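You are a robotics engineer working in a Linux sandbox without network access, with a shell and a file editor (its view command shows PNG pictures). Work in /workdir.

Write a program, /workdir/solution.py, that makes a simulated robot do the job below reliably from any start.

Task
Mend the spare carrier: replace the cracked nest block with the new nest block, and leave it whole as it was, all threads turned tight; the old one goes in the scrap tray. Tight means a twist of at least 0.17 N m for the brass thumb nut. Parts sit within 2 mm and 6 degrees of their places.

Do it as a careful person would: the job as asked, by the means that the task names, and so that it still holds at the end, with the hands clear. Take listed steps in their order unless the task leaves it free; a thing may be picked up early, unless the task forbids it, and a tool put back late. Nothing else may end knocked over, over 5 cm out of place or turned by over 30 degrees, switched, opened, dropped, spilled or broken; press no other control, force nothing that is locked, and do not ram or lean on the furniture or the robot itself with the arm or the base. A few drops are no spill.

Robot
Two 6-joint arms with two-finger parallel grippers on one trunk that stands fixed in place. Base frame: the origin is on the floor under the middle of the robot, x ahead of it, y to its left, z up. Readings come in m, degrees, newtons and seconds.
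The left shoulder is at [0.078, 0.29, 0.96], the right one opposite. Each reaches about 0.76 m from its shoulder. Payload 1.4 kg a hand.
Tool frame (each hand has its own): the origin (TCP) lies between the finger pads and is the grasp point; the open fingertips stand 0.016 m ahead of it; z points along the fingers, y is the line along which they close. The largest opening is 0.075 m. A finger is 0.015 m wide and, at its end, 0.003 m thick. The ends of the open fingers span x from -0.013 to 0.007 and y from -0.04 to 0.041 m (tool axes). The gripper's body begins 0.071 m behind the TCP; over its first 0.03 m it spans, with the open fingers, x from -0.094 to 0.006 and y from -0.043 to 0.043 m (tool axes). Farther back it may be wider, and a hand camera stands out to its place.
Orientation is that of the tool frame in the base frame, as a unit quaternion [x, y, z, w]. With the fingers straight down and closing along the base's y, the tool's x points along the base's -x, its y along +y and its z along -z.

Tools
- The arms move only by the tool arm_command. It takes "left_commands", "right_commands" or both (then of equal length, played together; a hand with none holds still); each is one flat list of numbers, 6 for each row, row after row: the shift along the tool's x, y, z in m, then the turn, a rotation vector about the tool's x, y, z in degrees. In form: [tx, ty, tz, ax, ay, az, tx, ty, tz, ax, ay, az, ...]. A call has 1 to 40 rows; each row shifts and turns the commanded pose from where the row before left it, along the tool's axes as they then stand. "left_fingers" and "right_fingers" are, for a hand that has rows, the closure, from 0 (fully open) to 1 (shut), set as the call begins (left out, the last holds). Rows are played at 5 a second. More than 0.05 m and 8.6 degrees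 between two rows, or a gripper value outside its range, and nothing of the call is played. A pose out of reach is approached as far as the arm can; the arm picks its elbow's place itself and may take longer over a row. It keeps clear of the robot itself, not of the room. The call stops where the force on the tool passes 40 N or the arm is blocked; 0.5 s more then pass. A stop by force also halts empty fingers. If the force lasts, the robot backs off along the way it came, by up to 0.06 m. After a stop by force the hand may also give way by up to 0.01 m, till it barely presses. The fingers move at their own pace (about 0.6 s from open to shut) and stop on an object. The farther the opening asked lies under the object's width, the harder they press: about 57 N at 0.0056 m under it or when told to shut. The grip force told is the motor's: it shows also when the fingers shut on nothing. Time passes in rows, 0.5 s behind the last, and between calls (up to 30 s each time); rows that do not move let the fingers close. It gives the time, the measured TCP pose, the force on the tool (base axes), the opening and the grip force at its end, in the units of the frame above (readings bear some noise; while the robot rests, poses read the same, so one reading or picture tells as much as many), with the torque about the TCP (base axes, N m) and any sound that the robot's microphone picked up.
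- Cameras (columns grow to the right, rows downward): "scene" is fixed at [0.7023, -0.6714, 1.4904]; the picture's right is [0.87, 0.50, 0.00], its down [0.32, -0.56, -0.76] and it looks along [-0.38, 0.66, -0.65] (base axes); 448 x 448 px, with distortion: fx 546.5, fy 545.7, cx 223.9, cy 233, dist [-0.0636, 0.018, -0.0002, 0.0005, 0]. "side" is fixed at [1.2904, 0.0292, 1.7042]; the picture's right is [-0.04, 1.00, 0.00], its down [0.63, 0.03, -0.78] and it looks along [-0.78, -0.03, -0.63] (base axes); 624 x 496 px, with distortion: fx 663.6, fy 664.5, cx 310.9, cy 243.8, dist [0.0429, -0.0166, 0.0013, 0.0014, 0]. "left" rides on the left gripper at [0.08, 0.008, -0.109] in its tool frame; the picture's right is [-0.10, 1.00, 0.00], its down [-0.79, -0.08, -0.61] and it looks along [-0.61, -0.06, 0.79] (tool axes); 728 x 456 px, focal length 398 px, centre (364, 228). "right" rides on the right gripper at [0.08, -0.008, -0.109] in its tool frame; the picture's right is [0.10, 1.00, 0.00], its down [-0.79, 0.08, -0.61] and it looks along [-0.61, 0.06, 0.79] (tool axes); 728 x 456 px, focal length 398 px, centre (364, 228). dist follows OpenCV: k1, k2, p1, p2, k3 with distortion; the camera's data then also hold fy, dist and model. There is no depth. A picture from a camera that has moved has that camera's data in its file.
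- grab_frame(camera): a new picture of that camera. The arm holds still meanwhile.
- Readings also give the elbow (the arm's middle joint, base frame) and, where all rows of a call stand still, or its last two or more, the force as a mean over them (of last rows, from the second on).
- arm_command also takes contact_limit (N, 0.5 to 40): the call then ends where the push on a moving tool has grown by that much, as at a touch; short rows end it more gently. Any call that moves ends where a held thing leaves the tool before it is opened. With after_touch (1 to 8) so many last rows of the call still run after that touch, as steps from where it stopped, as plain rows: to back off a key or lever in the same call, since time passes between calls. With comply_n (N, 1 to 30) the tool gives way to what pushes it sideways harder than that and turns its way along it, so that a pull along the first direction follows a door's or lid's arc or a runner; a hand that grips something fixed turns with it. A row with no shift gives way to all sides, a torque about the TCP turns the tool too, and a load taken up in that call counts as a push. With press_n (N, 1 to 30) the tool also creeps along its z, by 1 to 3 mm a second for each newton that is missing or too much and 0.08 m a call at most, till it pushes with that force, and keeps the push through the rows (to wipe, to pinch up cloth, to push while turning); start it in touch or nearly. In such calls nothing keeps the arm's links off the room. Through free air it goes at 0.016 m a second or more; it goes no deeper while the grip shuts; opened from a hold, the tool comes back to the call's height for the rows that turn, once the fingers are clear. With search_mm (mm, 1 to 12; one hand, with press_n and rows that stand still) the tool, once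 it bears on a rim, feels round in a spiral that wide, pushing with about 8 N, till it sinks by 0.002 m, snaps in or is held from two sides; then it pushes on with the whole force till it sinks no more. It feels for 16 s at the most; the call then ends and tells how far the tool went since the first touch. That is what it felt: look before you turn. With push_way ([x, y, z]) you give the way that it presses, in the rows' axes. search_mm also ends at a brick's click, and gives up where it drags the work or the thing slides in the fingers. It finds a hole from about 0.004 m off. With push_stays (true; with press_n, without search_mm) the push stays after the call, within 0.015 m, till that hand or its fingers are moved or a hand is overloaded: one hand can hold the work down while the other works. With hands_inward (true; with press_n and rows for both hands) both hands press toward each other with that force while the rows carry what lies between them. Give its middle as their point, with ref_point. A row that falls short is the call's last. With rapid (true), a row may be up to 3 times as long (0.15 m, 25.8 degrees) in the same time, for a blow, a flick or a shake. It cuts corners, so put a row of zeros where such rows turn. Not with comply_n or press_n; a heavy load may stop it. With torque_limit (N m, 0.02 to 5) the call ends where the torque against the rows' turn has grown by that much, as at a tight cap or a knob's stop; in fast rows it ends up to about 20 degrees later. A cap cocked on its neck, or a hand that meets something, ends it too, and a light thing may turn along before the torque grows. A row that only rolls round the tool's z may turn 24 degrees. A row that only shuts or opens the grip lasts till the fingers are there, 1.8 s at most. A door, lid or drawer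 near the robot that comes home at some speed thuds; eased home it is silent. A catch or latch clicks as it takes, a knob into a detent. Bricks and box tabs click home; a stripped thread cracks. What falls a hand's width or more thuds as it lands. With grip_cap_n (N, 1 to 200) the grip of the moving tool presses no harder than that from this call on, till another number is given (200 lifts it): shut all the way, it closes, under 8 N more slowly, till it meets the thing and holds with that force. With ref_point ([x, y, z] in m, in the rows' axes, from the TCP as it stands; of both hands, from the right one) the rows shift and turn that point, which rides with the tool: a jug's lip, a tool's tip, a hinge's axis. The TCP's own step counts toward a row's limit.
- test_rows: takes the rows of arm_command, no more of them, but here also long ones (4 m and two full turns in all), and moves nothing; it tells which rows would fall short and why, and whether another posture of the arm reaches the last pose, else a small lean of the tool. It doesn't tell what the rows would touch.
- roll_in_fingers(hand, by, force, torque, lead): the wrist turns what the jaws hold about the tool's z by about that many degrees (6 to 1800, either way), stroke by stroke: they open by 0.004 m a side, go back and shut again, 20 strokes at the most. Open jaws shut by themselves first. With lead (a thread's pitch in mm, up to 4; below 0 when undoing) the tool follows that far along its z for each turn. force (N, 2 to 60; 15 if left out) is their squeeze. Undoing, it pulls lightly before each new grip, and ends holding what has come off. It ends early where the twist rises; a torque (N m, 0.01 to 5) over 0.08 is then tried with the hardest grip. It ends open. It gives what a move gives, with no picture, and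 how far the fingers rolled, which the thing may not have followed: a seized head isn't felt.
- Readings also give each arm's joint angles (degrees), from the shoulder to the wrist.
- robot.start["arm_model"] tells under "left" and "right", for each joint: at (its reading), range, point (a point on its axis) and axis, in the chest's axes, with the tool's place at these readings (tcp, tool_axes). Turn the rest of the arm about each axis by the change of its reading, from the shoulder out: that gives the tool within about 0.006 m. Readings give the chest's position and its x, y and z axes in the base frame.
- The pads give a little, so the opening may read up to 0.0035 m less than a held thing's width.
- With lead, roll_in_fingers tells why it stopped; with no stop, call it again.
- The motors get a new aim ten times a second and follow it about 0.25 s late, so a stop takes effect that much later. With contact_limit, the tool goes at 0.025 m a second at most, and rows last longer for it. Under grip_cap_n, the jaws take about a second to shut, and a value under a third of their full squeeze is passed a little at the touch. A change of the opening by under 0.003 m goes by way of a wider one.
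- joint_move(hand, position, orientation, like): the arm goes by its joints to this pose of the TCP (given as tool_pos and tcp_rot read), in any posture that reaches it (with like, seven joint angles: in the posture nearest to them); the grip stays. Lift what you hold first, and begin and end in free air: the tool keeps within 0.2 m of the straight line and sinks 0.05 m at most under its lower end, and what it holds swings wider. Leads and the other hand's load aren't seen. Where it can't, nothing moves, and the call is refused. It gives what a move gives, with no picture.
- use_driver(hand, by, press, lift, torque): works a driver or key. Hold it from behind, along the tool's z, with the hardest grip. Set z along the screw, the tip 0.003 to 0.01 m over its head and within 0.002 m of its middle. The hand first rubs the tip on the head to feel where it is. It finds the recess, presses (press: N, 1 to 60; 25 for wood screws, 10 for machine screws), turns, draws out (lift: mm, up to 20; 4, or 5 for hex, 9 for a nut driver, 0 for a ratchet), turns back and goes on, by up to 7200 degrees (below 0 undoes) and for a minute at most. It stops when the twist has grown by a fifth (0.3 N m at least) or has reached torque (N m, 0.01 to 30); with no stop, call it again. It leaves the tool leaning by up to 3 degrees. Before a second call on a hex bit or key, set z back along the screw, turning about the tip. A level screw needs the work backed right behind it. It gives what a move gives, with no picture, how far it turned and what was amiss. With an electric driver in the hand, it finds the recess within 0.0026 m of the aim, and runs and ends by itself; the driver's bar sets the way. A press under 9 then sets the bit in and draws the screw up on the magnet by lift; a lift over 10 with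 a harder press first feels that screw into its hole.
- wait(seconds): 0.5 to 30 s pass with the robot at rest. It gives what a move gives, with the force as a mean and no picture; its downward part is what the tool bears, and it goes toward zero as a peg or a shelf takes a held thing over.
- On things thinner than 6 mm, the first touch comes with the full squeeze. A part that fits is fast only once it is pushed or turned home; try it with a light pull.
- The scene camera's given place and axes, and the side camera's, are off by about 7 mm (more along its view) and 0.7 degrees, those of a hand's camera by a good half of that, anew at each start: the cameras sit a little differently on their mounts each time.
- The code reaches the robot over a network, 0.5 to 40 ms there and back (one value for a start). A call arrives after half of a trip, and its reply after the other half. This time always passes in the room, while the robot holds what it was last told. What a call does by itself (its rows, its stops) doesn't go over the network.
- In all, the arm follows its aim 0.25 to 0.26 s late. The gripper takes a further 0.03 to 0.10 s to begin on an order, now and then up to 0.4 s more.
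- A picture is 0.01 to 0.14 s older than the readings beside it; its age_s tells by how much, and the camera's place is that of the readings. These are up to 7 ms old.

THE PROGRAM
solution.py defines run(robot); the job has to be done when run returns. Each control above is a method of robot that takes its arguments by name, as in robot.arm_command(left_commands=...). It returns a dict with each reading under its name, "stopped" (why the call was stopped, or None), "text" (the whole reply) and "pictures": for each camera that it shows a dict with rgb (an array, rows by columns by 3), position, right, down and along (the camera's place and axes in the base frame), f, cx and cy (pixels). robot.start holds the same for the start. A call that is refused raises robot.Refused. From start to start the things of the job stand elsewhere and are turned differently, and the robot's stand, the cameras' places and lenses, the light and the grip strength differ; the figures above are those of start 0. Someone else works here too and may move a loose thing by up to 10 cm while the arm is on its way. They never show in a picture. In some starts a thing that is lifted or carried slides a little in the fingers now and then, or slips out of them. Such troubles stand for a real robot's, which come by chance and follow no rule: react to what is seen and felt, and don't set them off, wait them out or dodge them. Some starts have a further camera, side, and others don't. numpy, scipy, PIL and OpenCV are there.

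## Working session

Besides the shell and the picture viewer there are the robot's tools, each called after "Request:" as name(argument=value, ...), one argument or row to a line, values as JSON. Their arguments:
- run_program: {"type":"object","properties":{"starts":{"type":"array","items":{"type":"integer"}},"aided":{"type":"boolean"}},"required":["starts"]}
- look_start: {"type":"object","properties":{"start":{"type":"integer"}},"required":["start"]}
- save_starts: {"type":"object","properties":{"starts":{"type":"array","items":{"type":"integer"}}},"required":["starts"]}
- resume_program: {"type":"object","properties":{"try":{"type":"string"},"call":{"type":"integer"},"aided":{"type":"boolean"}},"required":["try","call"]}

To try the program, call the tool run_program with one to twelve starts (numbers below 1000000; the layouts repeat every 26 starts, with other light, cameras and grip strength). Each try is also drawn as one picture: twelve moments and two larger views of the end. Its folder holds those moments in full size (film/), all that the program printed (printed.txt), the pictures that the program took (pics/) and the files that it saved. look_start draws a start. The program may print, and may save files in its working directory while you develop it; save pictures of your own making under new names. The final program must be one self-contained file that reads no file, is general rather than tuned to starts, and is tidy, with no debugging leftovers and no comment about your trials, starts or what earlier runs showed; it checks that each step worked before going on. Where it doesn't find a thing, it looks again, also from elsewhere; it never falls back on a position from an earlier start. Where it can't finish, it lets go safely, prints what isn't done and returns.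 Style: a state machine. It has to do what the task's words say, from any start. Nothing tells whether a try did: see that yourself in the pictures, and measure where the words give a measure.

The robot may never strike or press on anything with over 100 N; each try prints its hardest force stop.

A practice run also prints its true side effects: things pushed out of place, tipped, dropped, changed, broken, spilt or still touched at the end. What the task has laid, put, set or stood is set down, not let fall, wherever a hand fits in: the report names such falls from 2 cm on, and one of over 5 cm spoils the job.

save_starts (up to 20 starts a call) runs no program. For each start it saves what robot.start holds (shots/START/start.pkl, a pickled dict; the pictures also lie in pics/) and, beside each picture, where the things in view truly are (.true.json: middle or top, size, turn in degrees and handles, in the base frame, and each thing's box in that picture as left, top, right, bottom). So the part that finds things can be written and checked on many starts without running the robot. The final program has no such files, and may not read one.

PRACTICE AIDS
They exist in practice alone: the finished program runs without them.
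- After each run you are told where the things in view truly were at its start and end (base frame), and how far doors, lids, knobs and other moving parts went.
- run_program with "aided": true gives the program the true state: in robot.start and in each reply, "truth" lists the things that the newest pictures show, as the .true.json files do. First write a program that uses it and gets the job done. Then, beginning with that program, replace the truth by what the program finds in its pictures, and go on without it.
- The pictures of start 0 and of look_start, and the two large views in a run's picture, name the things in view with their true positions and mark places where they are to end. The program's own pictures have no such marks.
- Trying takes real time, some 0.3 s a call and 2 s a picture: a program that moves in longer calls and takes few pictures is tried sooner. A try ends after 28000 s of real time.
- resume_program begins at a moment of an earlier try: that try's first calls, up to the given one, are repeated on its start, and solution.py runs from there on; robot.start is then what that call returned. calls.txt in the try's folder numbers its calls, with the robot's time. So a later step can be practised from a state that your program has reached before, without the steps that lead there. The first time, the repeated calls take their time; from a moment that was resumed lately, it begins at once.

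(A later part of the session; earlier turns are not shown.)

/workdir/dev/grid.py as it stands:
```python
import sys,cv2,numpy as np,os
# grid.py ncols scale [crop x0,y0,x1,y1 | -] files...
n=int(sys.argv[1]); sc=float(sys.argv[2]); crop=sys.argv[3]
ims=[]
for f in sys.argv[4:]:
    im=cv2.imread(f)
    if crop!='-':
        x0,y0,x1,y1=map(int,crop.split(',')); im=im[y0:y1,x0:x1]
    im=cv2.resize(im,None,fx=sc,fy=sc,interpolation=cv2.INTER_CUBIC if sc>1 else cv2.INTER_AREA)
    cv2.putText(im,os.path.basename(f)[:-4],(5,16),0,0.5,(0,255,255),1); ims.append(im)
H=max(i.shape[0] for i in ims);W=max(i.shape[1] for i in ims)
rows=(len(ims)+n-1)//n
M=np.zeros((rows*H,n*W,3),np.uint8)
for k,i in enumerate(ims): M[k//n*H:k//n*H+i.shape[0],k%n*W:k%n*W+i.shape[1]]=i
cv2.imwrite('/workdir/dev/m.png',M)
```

Request:
run_program(
  starts=[10029,10031,10032,10033,10035,10010,10012,10014,10016,10018,10020,10022],
)

```text
start 10029: the program ran to its end; ended at 821 s after 594 calls; force stops 0; side effects: none; picture: runs/047_start10029/film.png
truly, at the start (base frame, m): new nest block middle [0.371, 0.315, 0.819], turned 106.0 degrees; strap clamp middle [0.368, 0.112, 0.838], turned -90.0 degrees; strap clamp middle [0.368, 0.008, 0.838], turned -90.0 degrees; brass thumb nut middle [0.368, 0.112, 0.851], turned -90.0 degrees; brass thumb nut middle [0.368, 0.008, 0.851], turned -90.0 degrees; cracked nest block middle [0.368, 0.06, 0.836], turned -90.0 degrees; scrap tray top [0.368, -0.15, 0.804], turned -90.0 degrees; scrap tray middle [0.368, -0.15, 0.816], turned -90.0 degrees; spare carrier middle [0.368, 0.06, 0.828], turned -90.0 degrees; spare part tray middle [0.38, 0.3, 0.804], turned -65.0 degrees; emergency stop button middle [0.56,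 0.278, 0.881], slid to 0.0 (shut 0.0, open 0.007); timer dial middle [0.544, -0.03, 0.859], turned to -60.0 degrees (shut -60.0, open 60.0); start button middle [0.542, -0.125, 0.853], slid to -0.0 (shut 0.0, open 0.003); feed button middle [0.544, 0.345, 0.855], slid to -0.0 (shut 0.0, open 0.003); green pass box middle [0.58, 0.175, 0.817], turned -88.0 degrees; red reject box middle [0.584, 0.075, 0.817], turned -93.0 degrees
truly, at the end (base frame, m): new nest block middle [0.361, 0.061, 0.836], turned 92.0 degrees; strap clamp middle [0.358, 0.114, 0.838], turned -89.0 degrees; strap clamp middle [0.362, 0.009, 0.838], turned -89.0 degrees; brass thumb nut middle [0.358, 0.114, 0.851], turned -116.0 degrees; brass thumb nut middle [0.362, 0.01, 0.851], turned -115.0 degrees; cracked nest block middle [0.365, -0.156, 0.818], turned -91.0 degrees; scrap tray top [0.368, -0.15, 0.804], turned -90.0 degrees; spare part tray middle [0.38, 0.3, 0.804], turned -65.0 degrees; return button middle [0.544, 0.398, 0.855], slid to -0.0 (shut 0.0, open 0.003); feed button middle [0.544, 0.345, 0.855], slid to -0.0 (shut 0.0, open 0.003); emergency stop button middle [0.56, 0.278, 0.881], slid to 0.0 (shut 0.0, open 0.007); scrap tray middle [0.368, -0.15, 0.816], turned -90.0 degrees
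truly, parts that move: emergency stop button slides from 0 (shut) to 7 (open) mm: 0 at the start, 0 to 0 on the way, 0 at the end; timer dial turns from -60 (shut) to 60 (open) degrees: -60 at the start, -60 to -60 on the way, -60 at the end; start button slides from 0 (shut) to 3 (open) mm: -0 at the start, -0 to -0 on the way, -0 at the end; feed button slides from 0 (shut) to 3 (open) mm: -0 at the start, -0 to -0 on the way, -0 at the end; test button slides from 0 (shut) to 3 (open) mm: -0 at the start, -0 to -0 on the way, -0 at the end; return button slides from 0 (shut) to 3 (open) mm: -0 at the start, -0 to -0 on the way, -0 at the end; curing box lid turns from 0 (shut) to 105 (open) degrees: -0 at the start, -0 to -0 on the way, -0 at the end; main switch turns from 0 (shut) to 90 (open) degrees: 90 at the start, 90 to 90 on the way, 90 at the end
The carrier is mended.

start 10031: the program ran to its end; ended at 827 s after 591 calls; force stops 0; side effects: none; picture: runs/047_start10031/film.png
truly, at the start (base frame, m): new nest block middle [0.516, 0.358, 0.819], turned -76.0 degrees; strap clamp middle [0.468, 0.162, 0.838], turned -90.0 degrees; strap clamp middle [0.468, 0.058, 0.838], turned -90.0 degrees; brass thumb nut middle [0.468, 0.162, 0.851], turned -90.0 degrees; brass thumb nut middle [0.468, 0.058, 0.851], turned -90.0 degrees; cracked nest block middle [0.468, 0.11, 0.836], turned -90.0 degrees; scrap tray top [0.468, -0.1, 0.804], turned -90.0 degrees; spare carrier middle [0.468, 0.11, 0.828], turned -90.0 degrees; scrap tray middle [0.468, -0.1, 0.816], turned -90.0 degrees; spare part tray middle [0.512, 0.357, 0.804], turned -76.0 degrees; start button middle [0.642, -0.075, 0.853], slid to -0.0 (shut 0.0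, open 0.003); timer dial middle [0.644, 0.02, 0.859], turned to -60.0 degrees (shut -60.0, open 60.0); emergency stop button middle [0.66, 0.328, 0.881], slid to 0.0 (shut 0.0, open 0.007)
truly, at the end (base frame, m): new nest block middle [0.465, 0.111, 0.836], turned -89.0 degrees; strap clamp middle [0.463, 0.163, 0.838], turned -91.0 degrees; strap clamp middle [0.465, 0.058, 0.838], turned -90.0 degrees; brass thumb nut middle [0.464, 0.163, 0.851], turned -114.0 degrees; brass thumb nut middle [0.465, 0.059, 0.851], turned -114.0 degrees; cracked nest block middle [0.467, -0.08, 0.818], turned -136.0 degrees; scrap tray top [0.468, -0.1, 0.804], turned -90.0 degrees; spare part tray middle [0.512, 0.357, 0.804], turned -76.0 degrees; return button middle [0.644, 0.448, 0.855], slid to -0.0 (shut 0.0, open 0.003); feed button middle [0.644, 0.395, 0.855], slid to -0.0 (shut 0.0, open 0.003); test button middle [0.642, 0.545, 0.843], slid to -0.0 (shut 0.0, open 0.003); store button middle [0.642, 0.578, 0.843], slid to -0.0 (shut 0.0, open 0.003)
truly, parts that move: start button slides from 0 (shut) to 3 (open) mm: -0 at the start, -0 to -0 on the way, -0 at the end; timer dial turns from -60 (shut) to 60 (open) degrees: -60 at the start, -60 to -60 on the way, -60 at the end; emergency stop button slides from 0 (shut) to 7 (open) mm: 0 at the start, 0 to 0 on the way, 0 at the end; return button slides from 0 (shut) to 3 (open) mm: -0 at the start, -0 to -0 on the way, -0 at the end; feed button slides from 0 (shut) to 3 (open) mm: -0 at the start, -0 to -0 on the way, -0 at the end; test button slides from 0 (shut) to 3 (open) mm: -0 at the start, -0 to -0 on the way, -0 at the end; store button slides from 0 (shut) to 3 (open) mm: -0 at the start, -0 to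 -0 on the way, -0 at the end; curing box lid turns from 0 (shut) to 105 (open) degrees: -0 at the start, -0 to -0 on the way, -0 at the end
The carrier is mended.

start 10032: the program ran to its end; ended at 880 s after 657 calls; force stops 0; side effects: none; picture: runs/047_start10032/film.png
truly, at the start (base frame, m): new nest block middle [0.572, 0.374, 0.814], turned -72.0 degrees; strap clamp middle [0.468, 0.162, 0.838], turned -90.0 degrees; strap clamp middle [0.468, 0.058, 0.838], turned -90.0 degrees; brass thumb nut middle [0.468, 0.162, 0.851], turned -90.0 degrees; brass thumb nut middle [0.468, 0.058, 0.851], turned -90.0 degrees; cracked nest block middle [0.468, 0.11, 0.836], turned -90.0 degrees; scrap tray top [0.468, -0.1, 0.804], turned -90.0 degrees; scrap tray middle [0.468, -0.1, 0.816], turned -90.0 degrees; spare carrier middle [0.468, 0.11, 0.828], turned -90.0 degrees; spare part tray middle [0.468, 0.315, 0.804], turned -90.0 degrees; start button middle [0.642, -0.075, 0.853], slid to -0.0 (shut 0.0, open 0.003); timer dial middle [0.644, 0.02, 0.859], turned to -60.0 degrees (shut -60.0, open 60.0); curing box cord middle [0.771, -0.152, 0.823]; curing box middle [0.715, -0.025, 0.828], turned -90.0 degrees; emergency stop button middle [0.66, 0.328, 0.881], slid to 0.0 (shut 0.0, open 0.007); curing box plug middle [0.81, -0.165, 0.856], turned -90.0 degrees
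truly, at the end (base frame, m): new nest block middle [0.465, 0.112, 0.836], turned -89.0 degrees; strap clamp middle [0.463, 0.164, 0.838], turned -91.0 degrees; strap clamp middle [0.467, 0.06, 0.838], turned -91.0 degrees; brass thumb nut middle [0.463, 0.163, 0.851], turned -113.0 degrees; brass thumb nut middle [0.466, 0.059, 0.851], turned -112.0 degrees; cracked nest block middle [0.473, -0.081, 0.818], turned -120.0 degrees; scrap tray top [0.468, -0.1, 0.804], turned -90.0 degrees; spare part tray middle [0.468, 0.315, 0.804], turned -90.0 degrees; return button middle [0.644, 0.448, 0.855], slid to -0.0 (shut 0.0, open 0.003); feed button middle [0.644, 0.395, 0.855], slid to -0.0 (shut 0.0, open 0.003); test button middle [0.642, 0.545, 0.843], slid to -0.0 (shut 0.0, open 0.003)
truly, parts that move: start button slides from 0 (shut) to 3 (open) mm: -0 at the start, -0 to -0 on the way, -0 at the end; timer dial turns from -60 (shut) to 60 (open) degrees: -60 at the start, -60 to -60 on the way, -60 at the end; emergency stop button slides from 0 (shut) to 7 (open) mm: 0 at the start, 0 to 0 on the way, 0 at the end; return button slides from 0 (shut) to 3 (open) mm: -0 at the start, -0 to -0 on the way, -0 at the end; feed button slides from 0 (shut) to 3 (open) mm: -0 at the start, -0 to -0 on the way, -0 at the end; test button slides from 0 (shut) to 3 (open) mm: -0 at the start, -0 to -0 on the way, -0 at the end; store button slides from 0 (shut) to 3 (open) mm: -0 at the start, -0 to -0 on the way, -0 at the end; curing box lid turns from 0 (shut) to 105 (open) degrees: -0 at the start, -0 to -0 on the way, -0 at the end
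The carrier is mended.

start 10033: the program ran to its end; ended at 887 s after 678 calls; force stops 0; side effects: none; picture: runs/047_start10033/film.png
truly, at the start (base frame, m): new nest block middle [0.524, 0.158, 0.819], turned -75.0 degrees; strap clamp middle [0.468, 0.012, 0.838], turned -90.0 degrees; strap clamp middle [0.468, -0.092, 0.838], turned -90.0 degrees; brass thumb nut middle [0.468, 0.012, 0.851], turned -90.0 degrees; brass thumb nut middle [0.468, -0.092, 0.851], turned -90.0 degrees; cracked nest block middle [0.468, -0.04, 0.836], turned -90.0 degrees; scrap tray top [0.468, -0.25, 0.804], turned -90.0 degrees; scrap tray middle [0.468, -0.25, 0.816], turned -90.0 degrees; spare carrier middle [0.468, -0.04, 0.828], turned -90.0 degrees; timer dial middle [0.644, -0.13, 0.859], turned to -60.0 degrees (shut -60.0, open 60.0); start button middle [0.642, -0.225, 0.853], slid to -0.0 (shut 0.0, open 0.003); test button middle [0.642, 0.395, 0.843], slid to -0.0 (shut 0.0, open 0.003); return button middle [0.644, 0.298, 0.855], slid to -0.0 (shut 0.0, open 0.003); spare part tray middle [0.521, 0.157, 0.804], turned -75.0 degrees; feed button middle [0.644, 0.245, 0.855], slid to -0.0 (shut 0.0, open 0.003)
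truly, at the end (base frame, m): new nest block middle [0.465, -0.039, 0.836], turned -90.0 degrees; strap clamp middle [0.465, 0.012, 0.838], turned -91.0 degrees; strap clamp middle [0.465, -0.092, 0.838], turned -91.0 degrees; brass thumb nut middle [0.464, 0.013, 0.851], turned -112.0 degrees; brass thumb nut middle [0.464, -0.091, 0.851], turned -114.0 degrees; cracked nest block middle [0.469, -0.252, 0.818], turned -91.0 degrees; scrap tray top [0.468, -0.25, 0.804], turned -90.0 degrees; scrap tray middle [0.468, -0.25, 0.816], turned -90.0 degrees
truly, parts that move: timer dial turns from -60 (shut) to 60 (open) degrees: -60 at the start, -60 to -60 on the way, -60 at the end; start button slides from 0 (shut) to 3 (open) mm: -0 at the start, -0 to -0 on the way, -0 at the end; test button slides from 0 (shut) to 3 (open) mm: -0 at the start, -0 to -0 on the way, -0 at the end; return button slides from 0 (shut) to 3 (open) mm: -0 at the start, -0 to -0 on the way, -0 at the end; feed button slides from 0 (shut) to 3 (open) mm: -0 at the start, -0 to -0 on the way, -0 at the end; emergency stop button slides from 0 (shut) to 7 (open) mm: 0 at the start, 0 to 0 on the way, 0 at the end; curing box lid turns from 0 (shut) to 105 (open) degrees: -0 at the start, -0 to -0 on the way, -0 at the end; nest switch turns from 0 (shut) to 90 (open) degrees: 0 at the start, 0 to 0 on the way, 0 at the end
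The carrier is mended.

start 10035: the program ran to its end; ended at 822 s after 585 calls; force stops 0; side effects: none; picture: runs/047_start10035/film.png
truly, at the start (base frame, m): new nest block middle [0.324, 0.248, 0.814], turned 135.0 degrees; strap clamp middle [0.368, 0.112, 0.838], turned -90.0 degrees; strap clamp middle [0.368, 0.008, 0.838], turned -90.0 degrees; brass thumb nut middle [0.368, 0.112, 0.851], turned -90.0 degrees; brass thumb nut middle [0.368, 0.008, 0.851], turned -90.0 degrees; cracked nest block middle [0.368, 0.06, 0.836], turned -90.0 degrees; scrap tray top [0.368, -0.15, 0.804], turned -90.0 degrees; spare carrier middle [0.368, 0.06, 0.828], turned -90.0 degrees; scrap tray middle [0.368, -0.15, 0.816], turned -90.0 degrees; spare part tray middle [0.408, 0.296, 0.804], turned -57.0 degrees; timer dial middle [0.544, -0.03, 0.859], turned to -60.0 degrees (shut -60.0, open 60.0); emergency stop button middle [0.56, 0.278, 0.881], slid to 0.0 (shut 0.0, open 0.007); start button middle [0.542, -0.125, 0.853], slid to -0.0 (shut 0.0, open 0.003); feed button middle [0.544, 0.345, 0.855], slid to -0.0 (shut 0.0, open 0.003); green pass box middle [0.58, 0.175, 0.817], turned -88.0 degrees; red reject box middle [0.584, 0.075, 0.817], turned -93.0 degrees
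truly, at the end (base frame, m): new nest block middle [0.362, 0.062, 0.836], turned 91.0 degrees; strap clamp middle [0.36, 0.115, 0.838], turned -87.0 degrees; strap clamp middle [0.364, 0.01, 0.838], turned -90.0 degrees; brass thumb nut middle [0.36, 0.114, 0.851], turned -113.0 degrees; brass thumb nut middle [0.364, 0.01, 0.851], turned -114.0 degrees; cracked nest block middle [0.363, -0.153, 0.818], turned -90.0 degrees; scrap tray top [0.368, -0.15, 0.804], turned -90.0 degrees; spare part tray middle [0.408, 0.296, 0.804], turned -57.0 degrees; emergency stop button middle [0.56, 0.278, 0.881], slid to 0.0 (shut 0.0, open 0.007); scrap tray middle [0.368, -0.15, 0.816], turned -90.0 degrees
truly, parts that move: timer dial turns from -60 (shut) to 60 (open) degrees: -60 at the start, -60 to -60 on the way, -60 at the end; emergency stop button slides from 0 (shut) to 7 (open) mm: 0 at the start, 0 to 0 on the way, 0 at the end; start button slides from 0 (shut) to 3 (open) mm: -0 at the start, -0 to -0 on the way, -0 at the end; feed button slides from 0 (shut) to 3 (open) mm: -0 at the start, -0 to -0 on the way, -0 at the end; test button slides from 0 (shut) to 3 (open) mm: -0 at the start, -0 to -0 on the way, -0 at the end; return button slides from 0 (shut) to 3 (open) mm: -0 at the start, -0 to -0 on the way, -0 at the end; nest switch turns from 0 (shut) to 90 (open) degrees: 0 at the start, 0 to 0 on the way, 0 at the end; tester hood turns from 0 (shut) to 105 (open) degrees: -0 at the start, -0 to -0 on the way, -0 at the end
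The carrier is mended.

start 10010: the program ran to its end; ended at 874 s after 643 calls; force stops 0; side effects: none; picture: runs/047_start10010/film.png
truly, at the start (base frame, m): new nest block middle [0.453, 0.225, 0.819], turned 176.0 degrees; strap clamp middle [0.468, 0.062, 0.838], turned -90.0 degrees; strap clamp middle [0.468, -0.042, 0.838], turned -90.0 degrees; brass thumb nut middle [0.468, 0.062, 0.851], turned -90.0 degrees; brass thumb nut middle [0.468, -0.042, 0.851], turned -90.0 degrees; cracked nest block middle [0.468, 0.01, 0.836], turned -90.0 degrees; scrap tray top [0.468, -0.2, 0.804], turned -90.0 degrees; scrap tray middle [0.468, -0.2, 0.816], turned -90.0 degrees; spare carrier middle [0.468, 0.01, 0.828], turned -90.0 degrees; spare part tray middle [0.458, 0.194, 0.804], turned -94.0 degrees; store button middle [0.642, 0.478, 0.843], slid to -0.0 (shut 0.0, open 0.003); test button middle [0.642, 0.445, 0.843], slid to -0.0 (shut 0.0, open 0.003); trim dial middle [0.65, 0.532, 0.849], turned to 0.0 degrees (shut -90.0, open 90.0); timer dial middle [0.644, -0.08, 0.859], turned to -60.0 degrees (shut -60.0, open 60.0); return button middle [0.644, 0.348, 0.855], slid to -0.0 (shut 0.0, open 0.003); start button middle [0.642, -0.175, 0.853], slid to -0.0 (shut 0.0, open 0.003)
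truly, at the end (base frame, m): new nest block middle [0.465, 0.01, 0.836], turned -90.0 degrees; strap clamp middle [0.464, 0.063, 0.838], turned -91.0 degrees; strap clamp middle [0.465, -0.043, 0.838], turned -91.0 degrees; brass thumb nut middle [0.465, 0.062, 0.851], turned -118.0 degrees; brass thumb nut middle [0.465, -0.042, 0.851], turned -116.0 degrees; cracked nest block middle [0.464, -0.2, 0.818], turned -91.0 degrees; scrap tray top [0.468, -0.2, 0.804], turned -90.0 degrees; spare part tray middle [0.458, 0.194, 0.804], turned -94.0 degrees; scrap tray middle [0.468, -0.2, 0.816], turned -90.0 degrees; return button middle [0.644, 0.348, 0.855], slid to -0.0 (shut 0.0, open 0.003)
truly, parts that move: store button slides from 0 (shut) to 3 (open) mm: -0 at the start, -0 to -0 on the way, -0 at the end; test button slides from 0 (shut) to 3 (open) mm: -0 at the start, -0 to -0 on the way, -0 at the end; trim dial turns from -90 (shut) to 90 (open) degrees: 0 at the start, 0 to 0 on the way, 0 at the end; timer dial turns from -60 (shut) to 60 (open) degrees: -60 at the start, -60 to -60 on the way, -60 at the end; return button slides from 0 (shut) to 3 (open) mm: -0 at the start, -0 to -0 on the way, -0 at the end; start button slides from 0 (shut) to 3 (open) mm: -0 at the start, -0 to -0 on the way, -0 at the end; emergency stop button slides from 0 (shut) to 7 (open) mm: 0 at the start, 0 to 0 on the way, 0 at the end; feed button slides from 0 (shut) to 3 (open) mm: -0 at the start, -0 to -0 on the way, -0 at the end
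The carrier is mended.

start 10012: the program ran to its end; ended at 1006 s after 788 calls; force stops 0; side effects: none; picture: runs/047_start10012/film.png
truly, at the start (base frame, m): new nest block middle [0.526, 0.327, 0.819], turned -107.0 degrees; strap clamp middle [0.518, 0.162, 0.838], turned -90.0 degrees; strap clamp middle [0.518, 0.058, 0.838], turned -90.0 degrees; brass thumb nut middle [0.518, 0.162, 0.851], turned -90.0 degrees; brass thumb nut middle [0.518, 0.058, 0.851], turned -90.0 degrees; cracked nest block middle [0.518, 0.11, 0.836], turned -90.0 degrees; scrap tray top [0.518, -0.1, 0.804], turned -90.0 degrees; spare carrier middle [0.518, 0.11, 0.828], turned -90.0 degrees; spare part tray middle [0.545, 0.323, 0.804], turned -92.0 degrees; scrap tray middle [0.518, -0.1, 0.816], turned -90.0 degrees; emergency stop button middle [0.71, 0.328, 0.881], slid to 0.0 (shut 0.0, open 0.007); feed button middle [0.694, 0.395, 0.855], slid to -0.0 (shut 0.0, open 0.003)
truly, at the end (base frame, m): new nest block middle [0.514, 0.111, 0.836], turned -89.0 degrees; strap clamp middle [0.513, 0.163, 0.838], turned -88.0 degrees; strap clamp middle [0.514, 0.058, 0.838], turned -90.0 degrees; brass thumb nut middle [0.513, 0.162, 0.851], turned -113.0 degrees; brass thumb nut middle [0.515, 0.058, 0.851], turned -116.0 degrees; cracked nest block middle [0.52, -0.107, 0.818], turned -135.0 degrees; scrap tray top [0.518, -0.1, 0.804], turned -90.0 degrees; spare part tray middle [0.545, 0.323, 0.804], turned -92.0 degrees
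truly, parts that move: emergency stop button slides from 0 (shut) to 7 (open) mm: 0 at the start, 0 to 0 on the way, 0 at the end; feed button slides from 0 (shut) to 3 (open) mm: -0 at the start, -0 to -0 on the way, -0 at the end; timer dial turns from -60 (shut) to 60 (open) degrees: -60 at the start, -60 to -60 on the way, -60 at the end; start button slides from 0 (shut) to 3 (open) mm: -0 at the start, -0 to -0 on the way, -0 at the end; return button slides from 0 (shut) to 3 (open) mm: -0 at the start, -0 to -0 on the way, -0 at the end; curing box lid turns from 0 (shut) to 105 (open) degrees: -0 at the start, -0 to -0 on the way, -0 at the end; nest switch turns from 0 (shut) to 90 (open) degrees: 0 at the start, 0 to 0 on the way, 0 at the end; test button slides from 0 (shut) to 3 (open) mm: -0 at the start, -0 to -0 on the way, -0 at the end
The carrier is mended.

start 10014: the program ran to its end; ended at 809 s after 596 calls; force stops 0; side effects: none; picture: runs/047_start10014/film.png
truly, at the start (base frame, m): new nest block middle [0.4, 0.224, 0.819], turned -106.0 degrees; strap clamp middle [0.418, 0.062, 0.838], turned -90.0 degrees; strap clamp middle [0.418, -0.042, 0.838], turned -90.0 degrees; brass thumb nut middle [0.418, 0.062, 0.851], turned -90.0 degrees; brass thumb nut middle [0.418, -0.042, 0.851], turned -90.0 degrees; cracked nest block middle [0.418, 0.01, 0.836], turned -90.0 degrees; scrap tray top [0.418, -0.2, 0.804], turned -90.0 degrees; spare part tray middle [0.396, 0.225, 0.804], turned -106.0 degrees; spare carrier middle [0.418, 0.01, 0.828], turned -90.0 degrees; emergency stop button middle [0.61, 0.228, 0.881], slid to 0.0 (shut 0.0, open 0.007); scrap tray middle [0.418, -0.2, 0.816], turned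 -90.0 degrees; feed button middle [0.594, 0.295, 0.855], slid to -0.0 (shut 0.0, open 0.003); green pass box middle [0.63, 0.125, 0.817], turned -88.0 degrees; timer dial middle [0.594, -0.08, 0.859], turned to -60.0 degrees (shut -60.0, open 60.0); red reject box middle [0.634, 0.025, 0.817], turned -93.0 degrees; main switch middle [0.7, 0.228, 0.862], turned to 90.0 degrees (shut 0.0, open 90.0)
truly, at the end (base frame, m): new nest block middle [0.415, 0.009, 0.836], turned -90.0 degrees; strap clamp middle [0.415, 0.062, 0.838], turned -92.0 degrees; strap clamp middle [0.415, -0.043, 0.838], turned -91.0 degrees; brass thumb nut middle [0.415, 0.061, 0.851], turned -117.0 degrees; brass thumb nut middle [0.415, -0.043, 0.851], turned -114.0 degrees; cracked nest block middle [0.417, -0.204, 0.818], turned -91.0 degrees; scrap tray top [0.418, -0.2, 0.804], turned -90.0 degrees; spare part tray middle [0.396, 0.225, 0.804], turned -106.0 degrees; scrap tray middle [0.418, -0.2, 0.816], turned -90.0 degrees; feed button middle [0.594, 0.295, 0.855], slid to -0.0 (shut 0.0, open 0.003)
truly, parts that move: emergency stop button slides from 0 (shut) to 7 (open) mm: 0 at the start, 0 to 0 on the way, 0 at the end; feed button slides from 0 (shut) to 3 (open) mm: -0 at the start, -0 to -0 on the way, -0 at the end; timer dial turns from -60 (shut) to 60 (open) degrees: -60 at the start, -60 to -60 on the way, -60 at the end; main switch turns from 0 (shut) to 90 (open) degrees: 90 at the start, 90 to 90 on the way, 90 at the end; store button slides from 0 (shut) to 3 (open) mm: -0 at the start, -0 to -0 on the way, -0 at the end; test button slides from 0 (shut) to 3 (open) mm: -0 at the start, -0 to -0 on the way, -0 at the end; start button slides from 0 (shut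) to 3 (open) mm: -0 at the start, -0 to -0 on the way, -0 at the end; nest switch turns from 0 (shut) to 90 (open) degrees: 0 at the start, 0 to 0 on the way, 0 at the end
The carrier is mended.

start 10016: the program ran to its end; ended at 828 s after 606 calls; force stops 0; side effects: none; picture: runs/047_start10016/film.png
truly, at the start (base frame, m): new nest block middle [0.447, 0.356, 0.819], turned -100.0 degrees; strap clamp middle [0.468, 0.162, 0.838], turned -90.0 degrees; strap clamp middle [0.468, 0.058, 0.838], turned -90.0 degrees; brass thumb nut middle [0.468, 0.162, 0.851], turned -90.0 degrees; brass thumb nut middle [0.468, 0.058, 0.851], turned -90.0 degrees; cracked nest block middle [0.468, 0.11, 0.836], turned -90.0 degrees; scrap tray top [0.468, -0.1, 0.804], turned -90.0 degrees; spare carrier middle [0.468, 0.11, 0.828], turned -90.0 degrees; scrap tray middle [0.468, -0.1, 0.816], turned -90.0 degrees; spare part tray middle [0.443, 0.356, 0.804], turned -100.0 degrees; start button middle [0.642, -0.075, 0.853], slid to -0.0 (shut 0.0, open 0.003); timer dial middle [0.644, 0.02, 0.859], turned to -60.0 degrees (shut -60.0, open 60.0); emergency stop button middle [0.66, 0.328, 0.881], slid to 0.0 (shut 0.0, open 0.007)
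truly, at the end (base frame, m): new nest block middle [0.464, 0.111, 0.836], turned -90.0 degrees; strap clamp middle [0.464, 0.163, 0.838], turned -87.0 degrees; strap clamp middle [0.464, 0.058, 0.838], turned -90.0 degrees; brass thumb nut middle [0.463, 0.163, 0.851], turned -115.0 degrees; brass thumb nut middle [0.465, 0.059, 0.851], turned -118.0 degrees; cracked nest block middle [0.458, -0.084, 0.818], turned -135.0 degrees; scrap tray top [0.468, -0.1, 0.804], turned -90.0 degrees; spare part tray middle [0.443, 0.356, 0.804], turned -100.0 degrees; return button middle [0.644, 0.448, 0.855], slid to -0.0 (shut 0.0, open 0.003); feed button middle [0.644, 0.395, 0.855], slid to -0.0 (shut 0.0, open 0.003); test button middle [0.642, 0.545, 0.843], slid to -0.0 (shut 0.0, open 0.003); store button middle [0.642, 0.578, 0.843], slid to -0.0 (shut 0.0, open 0.003)
truly, parts that move: start button slides from 0 (shut) to 3 (open) mm: -0 at the start, -0 to -0 on the way, -0 at the end; timer dial turns from -60 (shut) to 60 (open) degrees: -60 at the start, -60 to -60 on the way, -60 at the end; emergency stop button slides from 0 (shut) to 7 (open) mm: 0 at the start, 0 to 0 on the way, 0 at the end; return button slides from 0 (shut) to 3 (open) mm: -0 at the start, -0 to -0 on the way, -0 at the end; feed button slides from 0 (shut) to 3 (open) mm: -0 at the start, -0 to -0 on the way, -0 at the end; test button slides from 0 (shut) to 3 (open) mm: -0 at the start, -0 to -0 on the way, -0 at the end; store button slides from 0 (shut) to 3 (open) mm: -0 at the start, -0 to -0 on the way, -0 at the end; curing box lid turns from 0 (shut) to 105 (open) degrees: -0 at the start, -0 to -0 on the way, -0 at the end
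The carrier is mended.

start 10018: the program ran to its end; ended at 826 s after 615 calls; force stops 0; side effects: none; picture: runs/047_start10018/film.png
truly, at the start (base frame, m): new nest block middle [0.409, 0.156, 0.819], turned -53.0 degrees; strap clamp middle [0.368, 0.012, 0.838], turned -90.0 degrees; strap clamp middle [0.368, -0.092, 0.838], turned -90.0 degrees; brass thumb nut middle [0.368, 0.012, 0.851], turned -90.0 degrees; brass thumb nut middle [0.368, -0.092, 0.851], turned -90.0 degrees; cracked nest block middle [0.368, -0.04, 0.836], turned -90.0 degrees; scrap tray top [0.368, -0.25, 0.804], turned -90.0 degrees; scrap tray middle [0.368, -0.25, 0.816], turned -90.0 degrees; spare carrier middle [0.368, -0.04, 0.828], turned -90.0 degrees; timer dial middle [0.544, -0.13, 0.859], turned to -60.0 degrees (shut -60.0, open 60.0); start button middle [0.542, -0.225, 0.853], slid to -0.0 (shut 0.0, open 0.003); store button middle [0.542, 0.428, 0.843], slid to -0.0 (shut 0.0, open 0.003); test button middle [0.542, 0.395, 0.843], slid to -0.0 (shut 0.0, open 0.003); trim dial middle [0.55, 0.482, 0.849], turned to 0.0 degrees (shut -90.0, open 90.0); feed button middle [0.544, 0.245, 0.855], slid to -0.0 (shut 0.0, open 0.003); spare part tray middle [0.406, 0.153, 0.804], turned -53.0 degrees
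truly, at the end (base frame, m): new nest block middle [0.36, -0.043, 0.836], turned -92.0 degrees; strap clamp middle [0.363, 0.008, 0.838], turned -91.0 degrees; strap clamp middle [0.358, -0.096, 0.838], turned -94.0 degrees; brass thumb nut middle [0.363, 0.009, 0.851], turned -117.0 degrees; brass thumb nut middle [0.358, -0.095, 0.851], turned -117.0 degrees; cracked nest block middle [0.369, -0.252, 0.818], turned -91.0 degrees; scrap tray top [0.368, -0.25, 0.804], turned -90.0 degrees; scrap tray middle [0.368, -0.25, 0.816], turned -90.0 degrees; feed button middle [0.544, 0.245, 0.855], slid to -0.0 (shut 0.0, open 0.003); spare part tray middle [0.406, 0.153, 0.804], turned -53.0 degrees; start button middle [0.542, -0.225, 0.853], slid to -0.0 (shut 0.0, open 0.003); emergency stop button middle [0.56, 0.178, 0.881], slid to 0.0 (shut 0.0, open 0.007)
truly, parts that move: timer dial turns from -60 (shut) to 60 (open) degrees: -60 at the start, -60 to -60 on the way, -60 at the end; start button slides from 0 (shut) to 3 (open) mm: -0 at the start, -0 to -0 on the way, -0 at the end; store button slides from 0 (shut) to 3 (open) mm: -0 at the start, -0 to -0 on the way, -0 at the end; test button slides from 0 (shut) to 3 (open) mm: -0 at the start, -0 to -0 on the way, -0 at the end; trim dial turns from -90 (shut) to 90 (open) degrees: 0 at the start, 0 to 0 on the way, 0 at the end; feed button slides from 0 (shut) to 3 (open) mm: -0 at the start, -0 to -0 on the way, -0 at the end; curing box lid turns from 0 (shut) to 105 (open) degrees: -0 at the start, -0 to -0 on the way, -0 at the end; nest switch turns from 0 (shut) to 90 (open) degrees: 0 at the start, 0 to 0 on the way, 0 at the end
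The carrier is mended.

start 10020: the program ran to its end; ended at 847 s after 608 calls; force stops 0; side effects: none; picture: runs/047_start10020/film.png
truly, at the start (base frame, m): new nest block middle [0.458, 0.142, 0.819], turned -59.0 degrees; strap clamp middle [0.418, -0.038, 0.838], turned -90.0 degrees; strap clamp middle [0.418, -0.142, 0.838], turned -90.0 degrees; brass thumb nut middle [0.418, -0.038, 0.851], turned -90.0 degrees; brass thumb nut middle [0.418, -0.142, 0.851], turned -90.0 degrees; cracked nest block middle [0.418, -0.09, 0.836], turned -90.0 degrees; scrap tray top [0.418, -0.3, 0.804], turned -90.0 degrees; spare carrier middle [0.418, -0.09, 0.828], turned -90.0 degrees; scrap tray middle [0.418, -0.3, 0.816], turned -90.0 degrees; spare part tray middle [0.455, 0.14, 0.804], turned -59.0 degrees; timer dial middle [0.594, -0.18, 0.859], turned to -60.0 degrees (shut -60.0, open 60.0); start button middle [0.592, -0.275, 0.853], slid to -0.0 (shut 0.0, open 0.003); emergency stop button middle [0.61, 0.128, 0.881], slid to 0.0 (shut 0.0, open 0.007); feed button middle [0.594, 0.195, 0.855], slid to -0.0 (shut 0.0, open 0.003); return button middle [0.594, 0.248, 0.855], slid to -0.0 (shut 0.0, open 0.003); red reject box middle [0.634, -0.075, 0.817], turned -93.0 degrees
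truly, at the end (base frame, m): new nest block middle [0.416, -0.091, 0.836], turned -91.0 degrees; strap clamp middle [0.417, -0.038, 0.838], turned -91.0 degrees; strap clamp middle [0.415, -0.143, 0.838], turned -93.0 degrees; brass thumb nut middle [0.416, -0.038, 0.851], turned -116.0 degrees; brass thumb nut middle [0.415, -0.142, 0.851], turned -115.0 degrees; cracked nest block middle [0.418, -0.301, 0.818], turned -91.0 degrees; scrap tray top [0.418, -0.3, 0.804], turned -90.0 degrees; scrap tray middle [0.418, -0.3, 0.816], turned -90.0 degrees; trim dial middle [0.6, 0.432, 0.849], turned to 0.0 degrees (shut -90.0, open 90.0); store button middle [0.592, 0.378, 0.843], slid to -0.0 (shut 0.0, open 0.003); test button middle [0.592, 0.345, 0.843], slid to -0.0 (shut 0.0, open 0.003); start button middle [0.592, -0.275, 0.853], slid to -0.0 (shut 0.0, open 0.003); sensor module middle [0.62, 0.523, 0.819], turned -89.0 degrees; return button middle [0.594, 0.248, 0.855], slid to -0.0 (shut 0.0, open 0.003); spare part tray middle [0.455, 0.14, 0.804], turned -59.0 degrees
truly, parts that move: timer dial turns from -60 (shut) to 60 (open) degrees: -60 at the start, -60 to -60 on the way, -60 at the end; start button slides from 0 (shut) to 3 (open) mm: -0 at the start, -0 to -0 on the way, -0 at the end; emergency stop button slides from 0 (shut) to 7 (open) mm: 0 at the start, 0 to 0 on the way, 0 at the end; feed button slides from 0 (shut) to 3 (open) mm: -0 at the start, -0 to -0 on the way, -0 at the end; return button slides from 0 (shut) to 3 (open) mm: -0 at the start, -0 to -0 on the way, -0 at the end; trim dial turns from -90 (shut) to 90 (open) degrees: 0 at the start, 0 to 0 on the way, 0 at the end; store button slides from 0 (shut) to 3 (open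) mm: -0 at the start, -0 to -0 on the way, -0 at the end; test button slides from 0 (shut) to 3 (open) mm: -0 at the start, -0 to -0 on the way, -0 at the end
The carrier is mended.

start 10022: the program ran to its end; ended at 805 s after 605 calls; force stops 0; side effects: none; picture: runs/047_start10022/film.png
truly, at the start (base frame, m): new nest block middle [0.39, 0.259, 0.819], turned -68.0 degrees; strap clamp middle [0.418, 0.062, 0.838], turned -90.0 degrees; strap clamp middle [0.418, -0.042, 0.838], turned -90.0 degrees; brass thumb nut middle [0.418, 0.062, 0.851], turned -90.0 degrees; brass thumb nut middle [0.418, -0.042, 0.851], turned -90.0 degrees; cracked nest block middle [0.418, 0.01, 0.836], turned -90.0 degrees; scrap tray top [0.418, -0.2, 0.804], turned -90.0 degrees; spare part tray middle [0.393, 0.239, 0.804], turned -104.0 degrees; scrap tray middle [0.418, -0.2, 0.816], turned -90.0 degrees; spare carrier middle [0.418, 0.01, 0.828], turned -90.0 degrees; emergency stop button middle [0.61, 0.228, 0.881], slid to 0.0 (shut 0.0, open 0.007); feed button middle [0.594, 0.295, 0.855], slid to -0.0 (shut 0.0, open 0.003); timer dial middle [0.594, -0.08, 0.859], turned to -60.0 degrees (shut -60.0, open 60.0); start button middle [0.592, -0.175, 0.853], slid to -0.0 (shut 0.0, open 0.003); return button middle [0.594, 0.348, 0.855], slid to -0.0 (shut 0.0, open 0.003); green pass box middle [0.63, 0.125, 0.817], turned -88.0 degrees
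truly, at the end (base frame, m): new nest block middle [0.414, 0.01, 0.836], turned -90.0 degrees; strap clamp middle [0.413, 0.063, 0.838], turned -92.0 degrees; strap clamp middle [0.413, -0.043, 0.838], turned -91.0 degrees; brass thumb nut middle [0.413, 0.062, 0.851], turned -112.0 degrees; brass thumb nut middle [0.413, -0.042, 0.851], turned -115.0 degrees; cracked nest block middle [0.415, -0.2, 0.818], turned -90.0 degrees; scrap tray top [0.418, -0.2, 0.804], turned -90.0 degrees; spare part tray middle [0.393, 0.239, 0.804], turned -104.0 degrees; scrap tray middle [0.418, -0.2, 0.816], turned -90.0 degrees; return button middle [0.594, 0.348, 0.855], slid to -0.0 (shut 0.0, open 0.003); feed button middle [0.594, 0.295, 0.855], slid to -0.0 (shut 0.0, open 0.003)
truly, parts that move: emergency stop button slides from 0 (shut) to 7 (open) mm: 0 at the start, 0 to 0 on the way, 0 at the end; feed button slides from 0 (shut) to 3 (open) mm: -0 at the start, -0 to -0 on the way, -0 at the end; timer dial turns from -60 (shut) to 60 (open) degrees: -60 at the start, -60 to -60 on the way, -60 at the end; start button slides from 0 (shut) to 3 (open) mm: -0 at the start, -0 to -0 on the way, -0 at the end; return button slides from 0 (shut) to 3 (open) mm: -0 at the start, -0 to -0 on the way, -0 at the end; store button slides from 0 (shut) to 3 (open) mm: -0 at the start, -0 to -0 on the way, -0 at the end; test button slides from 0 (shut) to 3 (open) mm: -0 at the start, -0 to -0 on the way, -0 at the end; trim dial turns from -90 (shut) to 90 (open) degrees: 0 at the start, 0 to 0 on the way, 0 at the end
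The carrier is mended.
```

```bash
cd /workdir && cmp solution.py runs/047_start10029/solution.py && echo same && cat runs/047_*/printed.txt | sort | uniq -c && grep -n "open(\|pickle\|truth\|import \|start [0-9]\|trial\|TODO" solution.py; ls runs/047_start10029/film | tail -4; python3 dev/grid.py 4 0.6 - $(for d in runs/047_*; do ls $d/pics/*_left.png $d/pics/*_right.png | sort | tail -1; done)
```

```text
same
     12 The carrier is mended.
8:from collections import Counter
9:from types import SimpleNamespace
11:import cv2
12:import numpy as np
13:from scipy.spatial.transform import Rotation
08_525s.png
09_616s.png
10_722s.png
11_821s.png
```

View /workdir/dev/m.png

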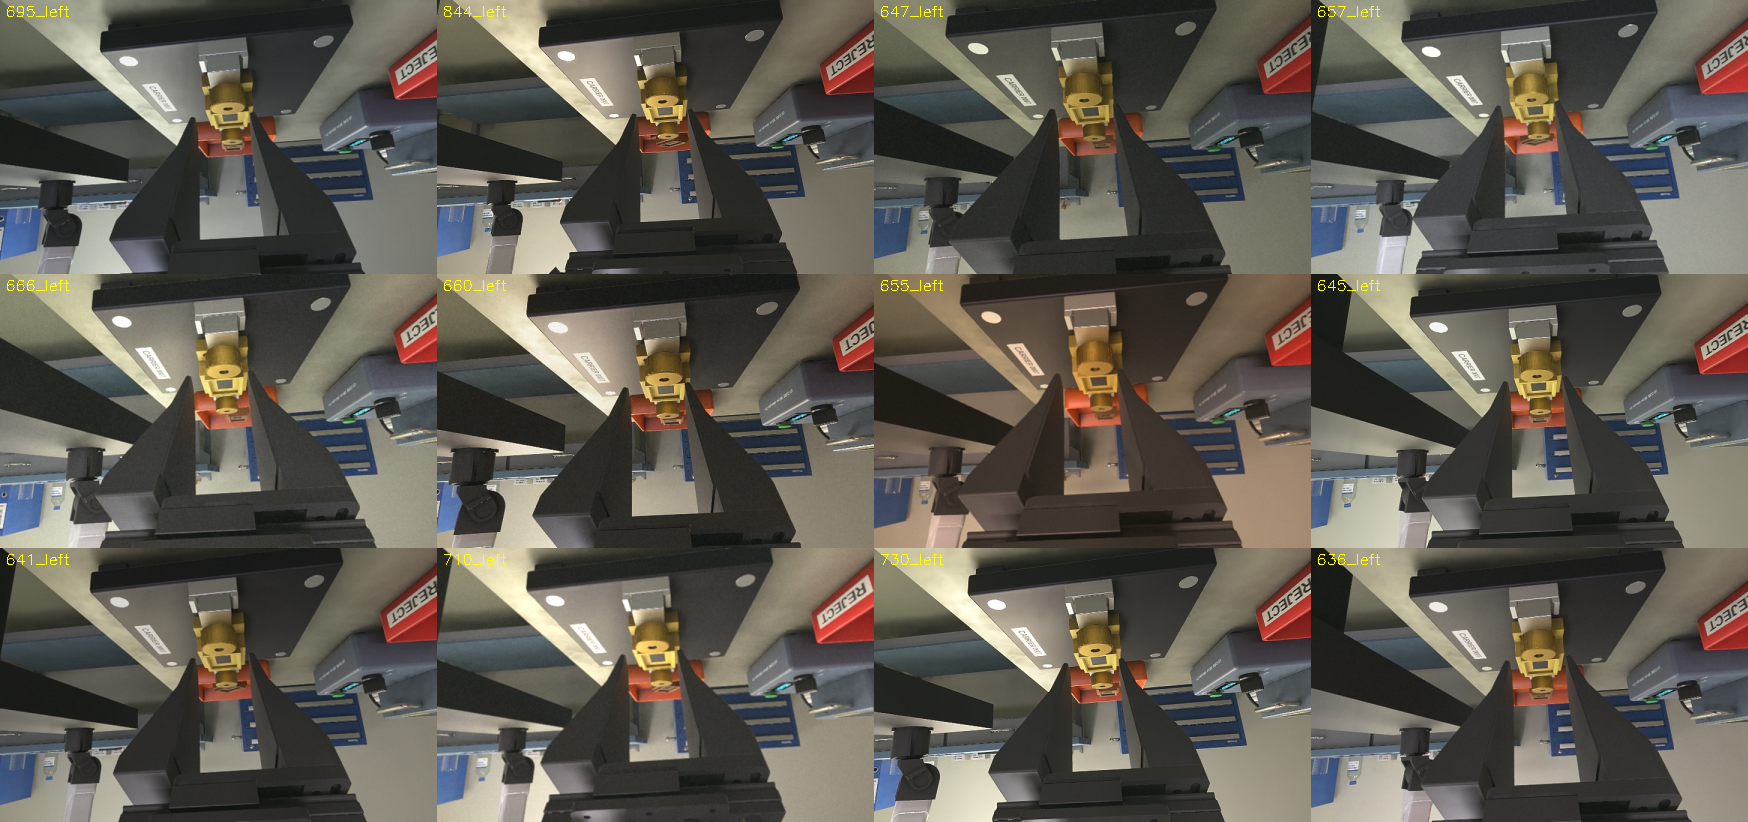

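View /workdir/runs/047_start10029/film.png

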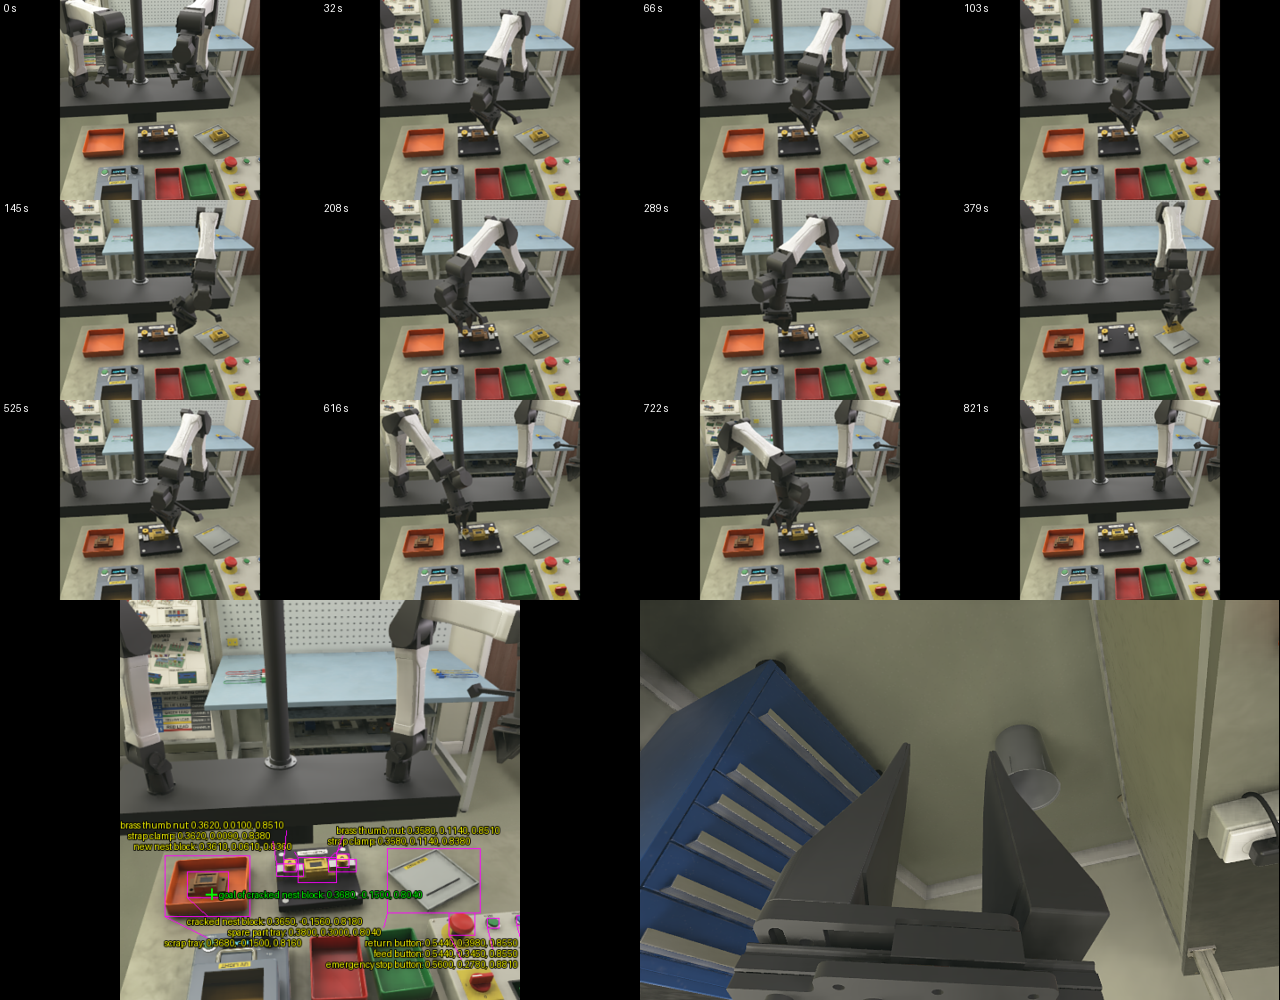

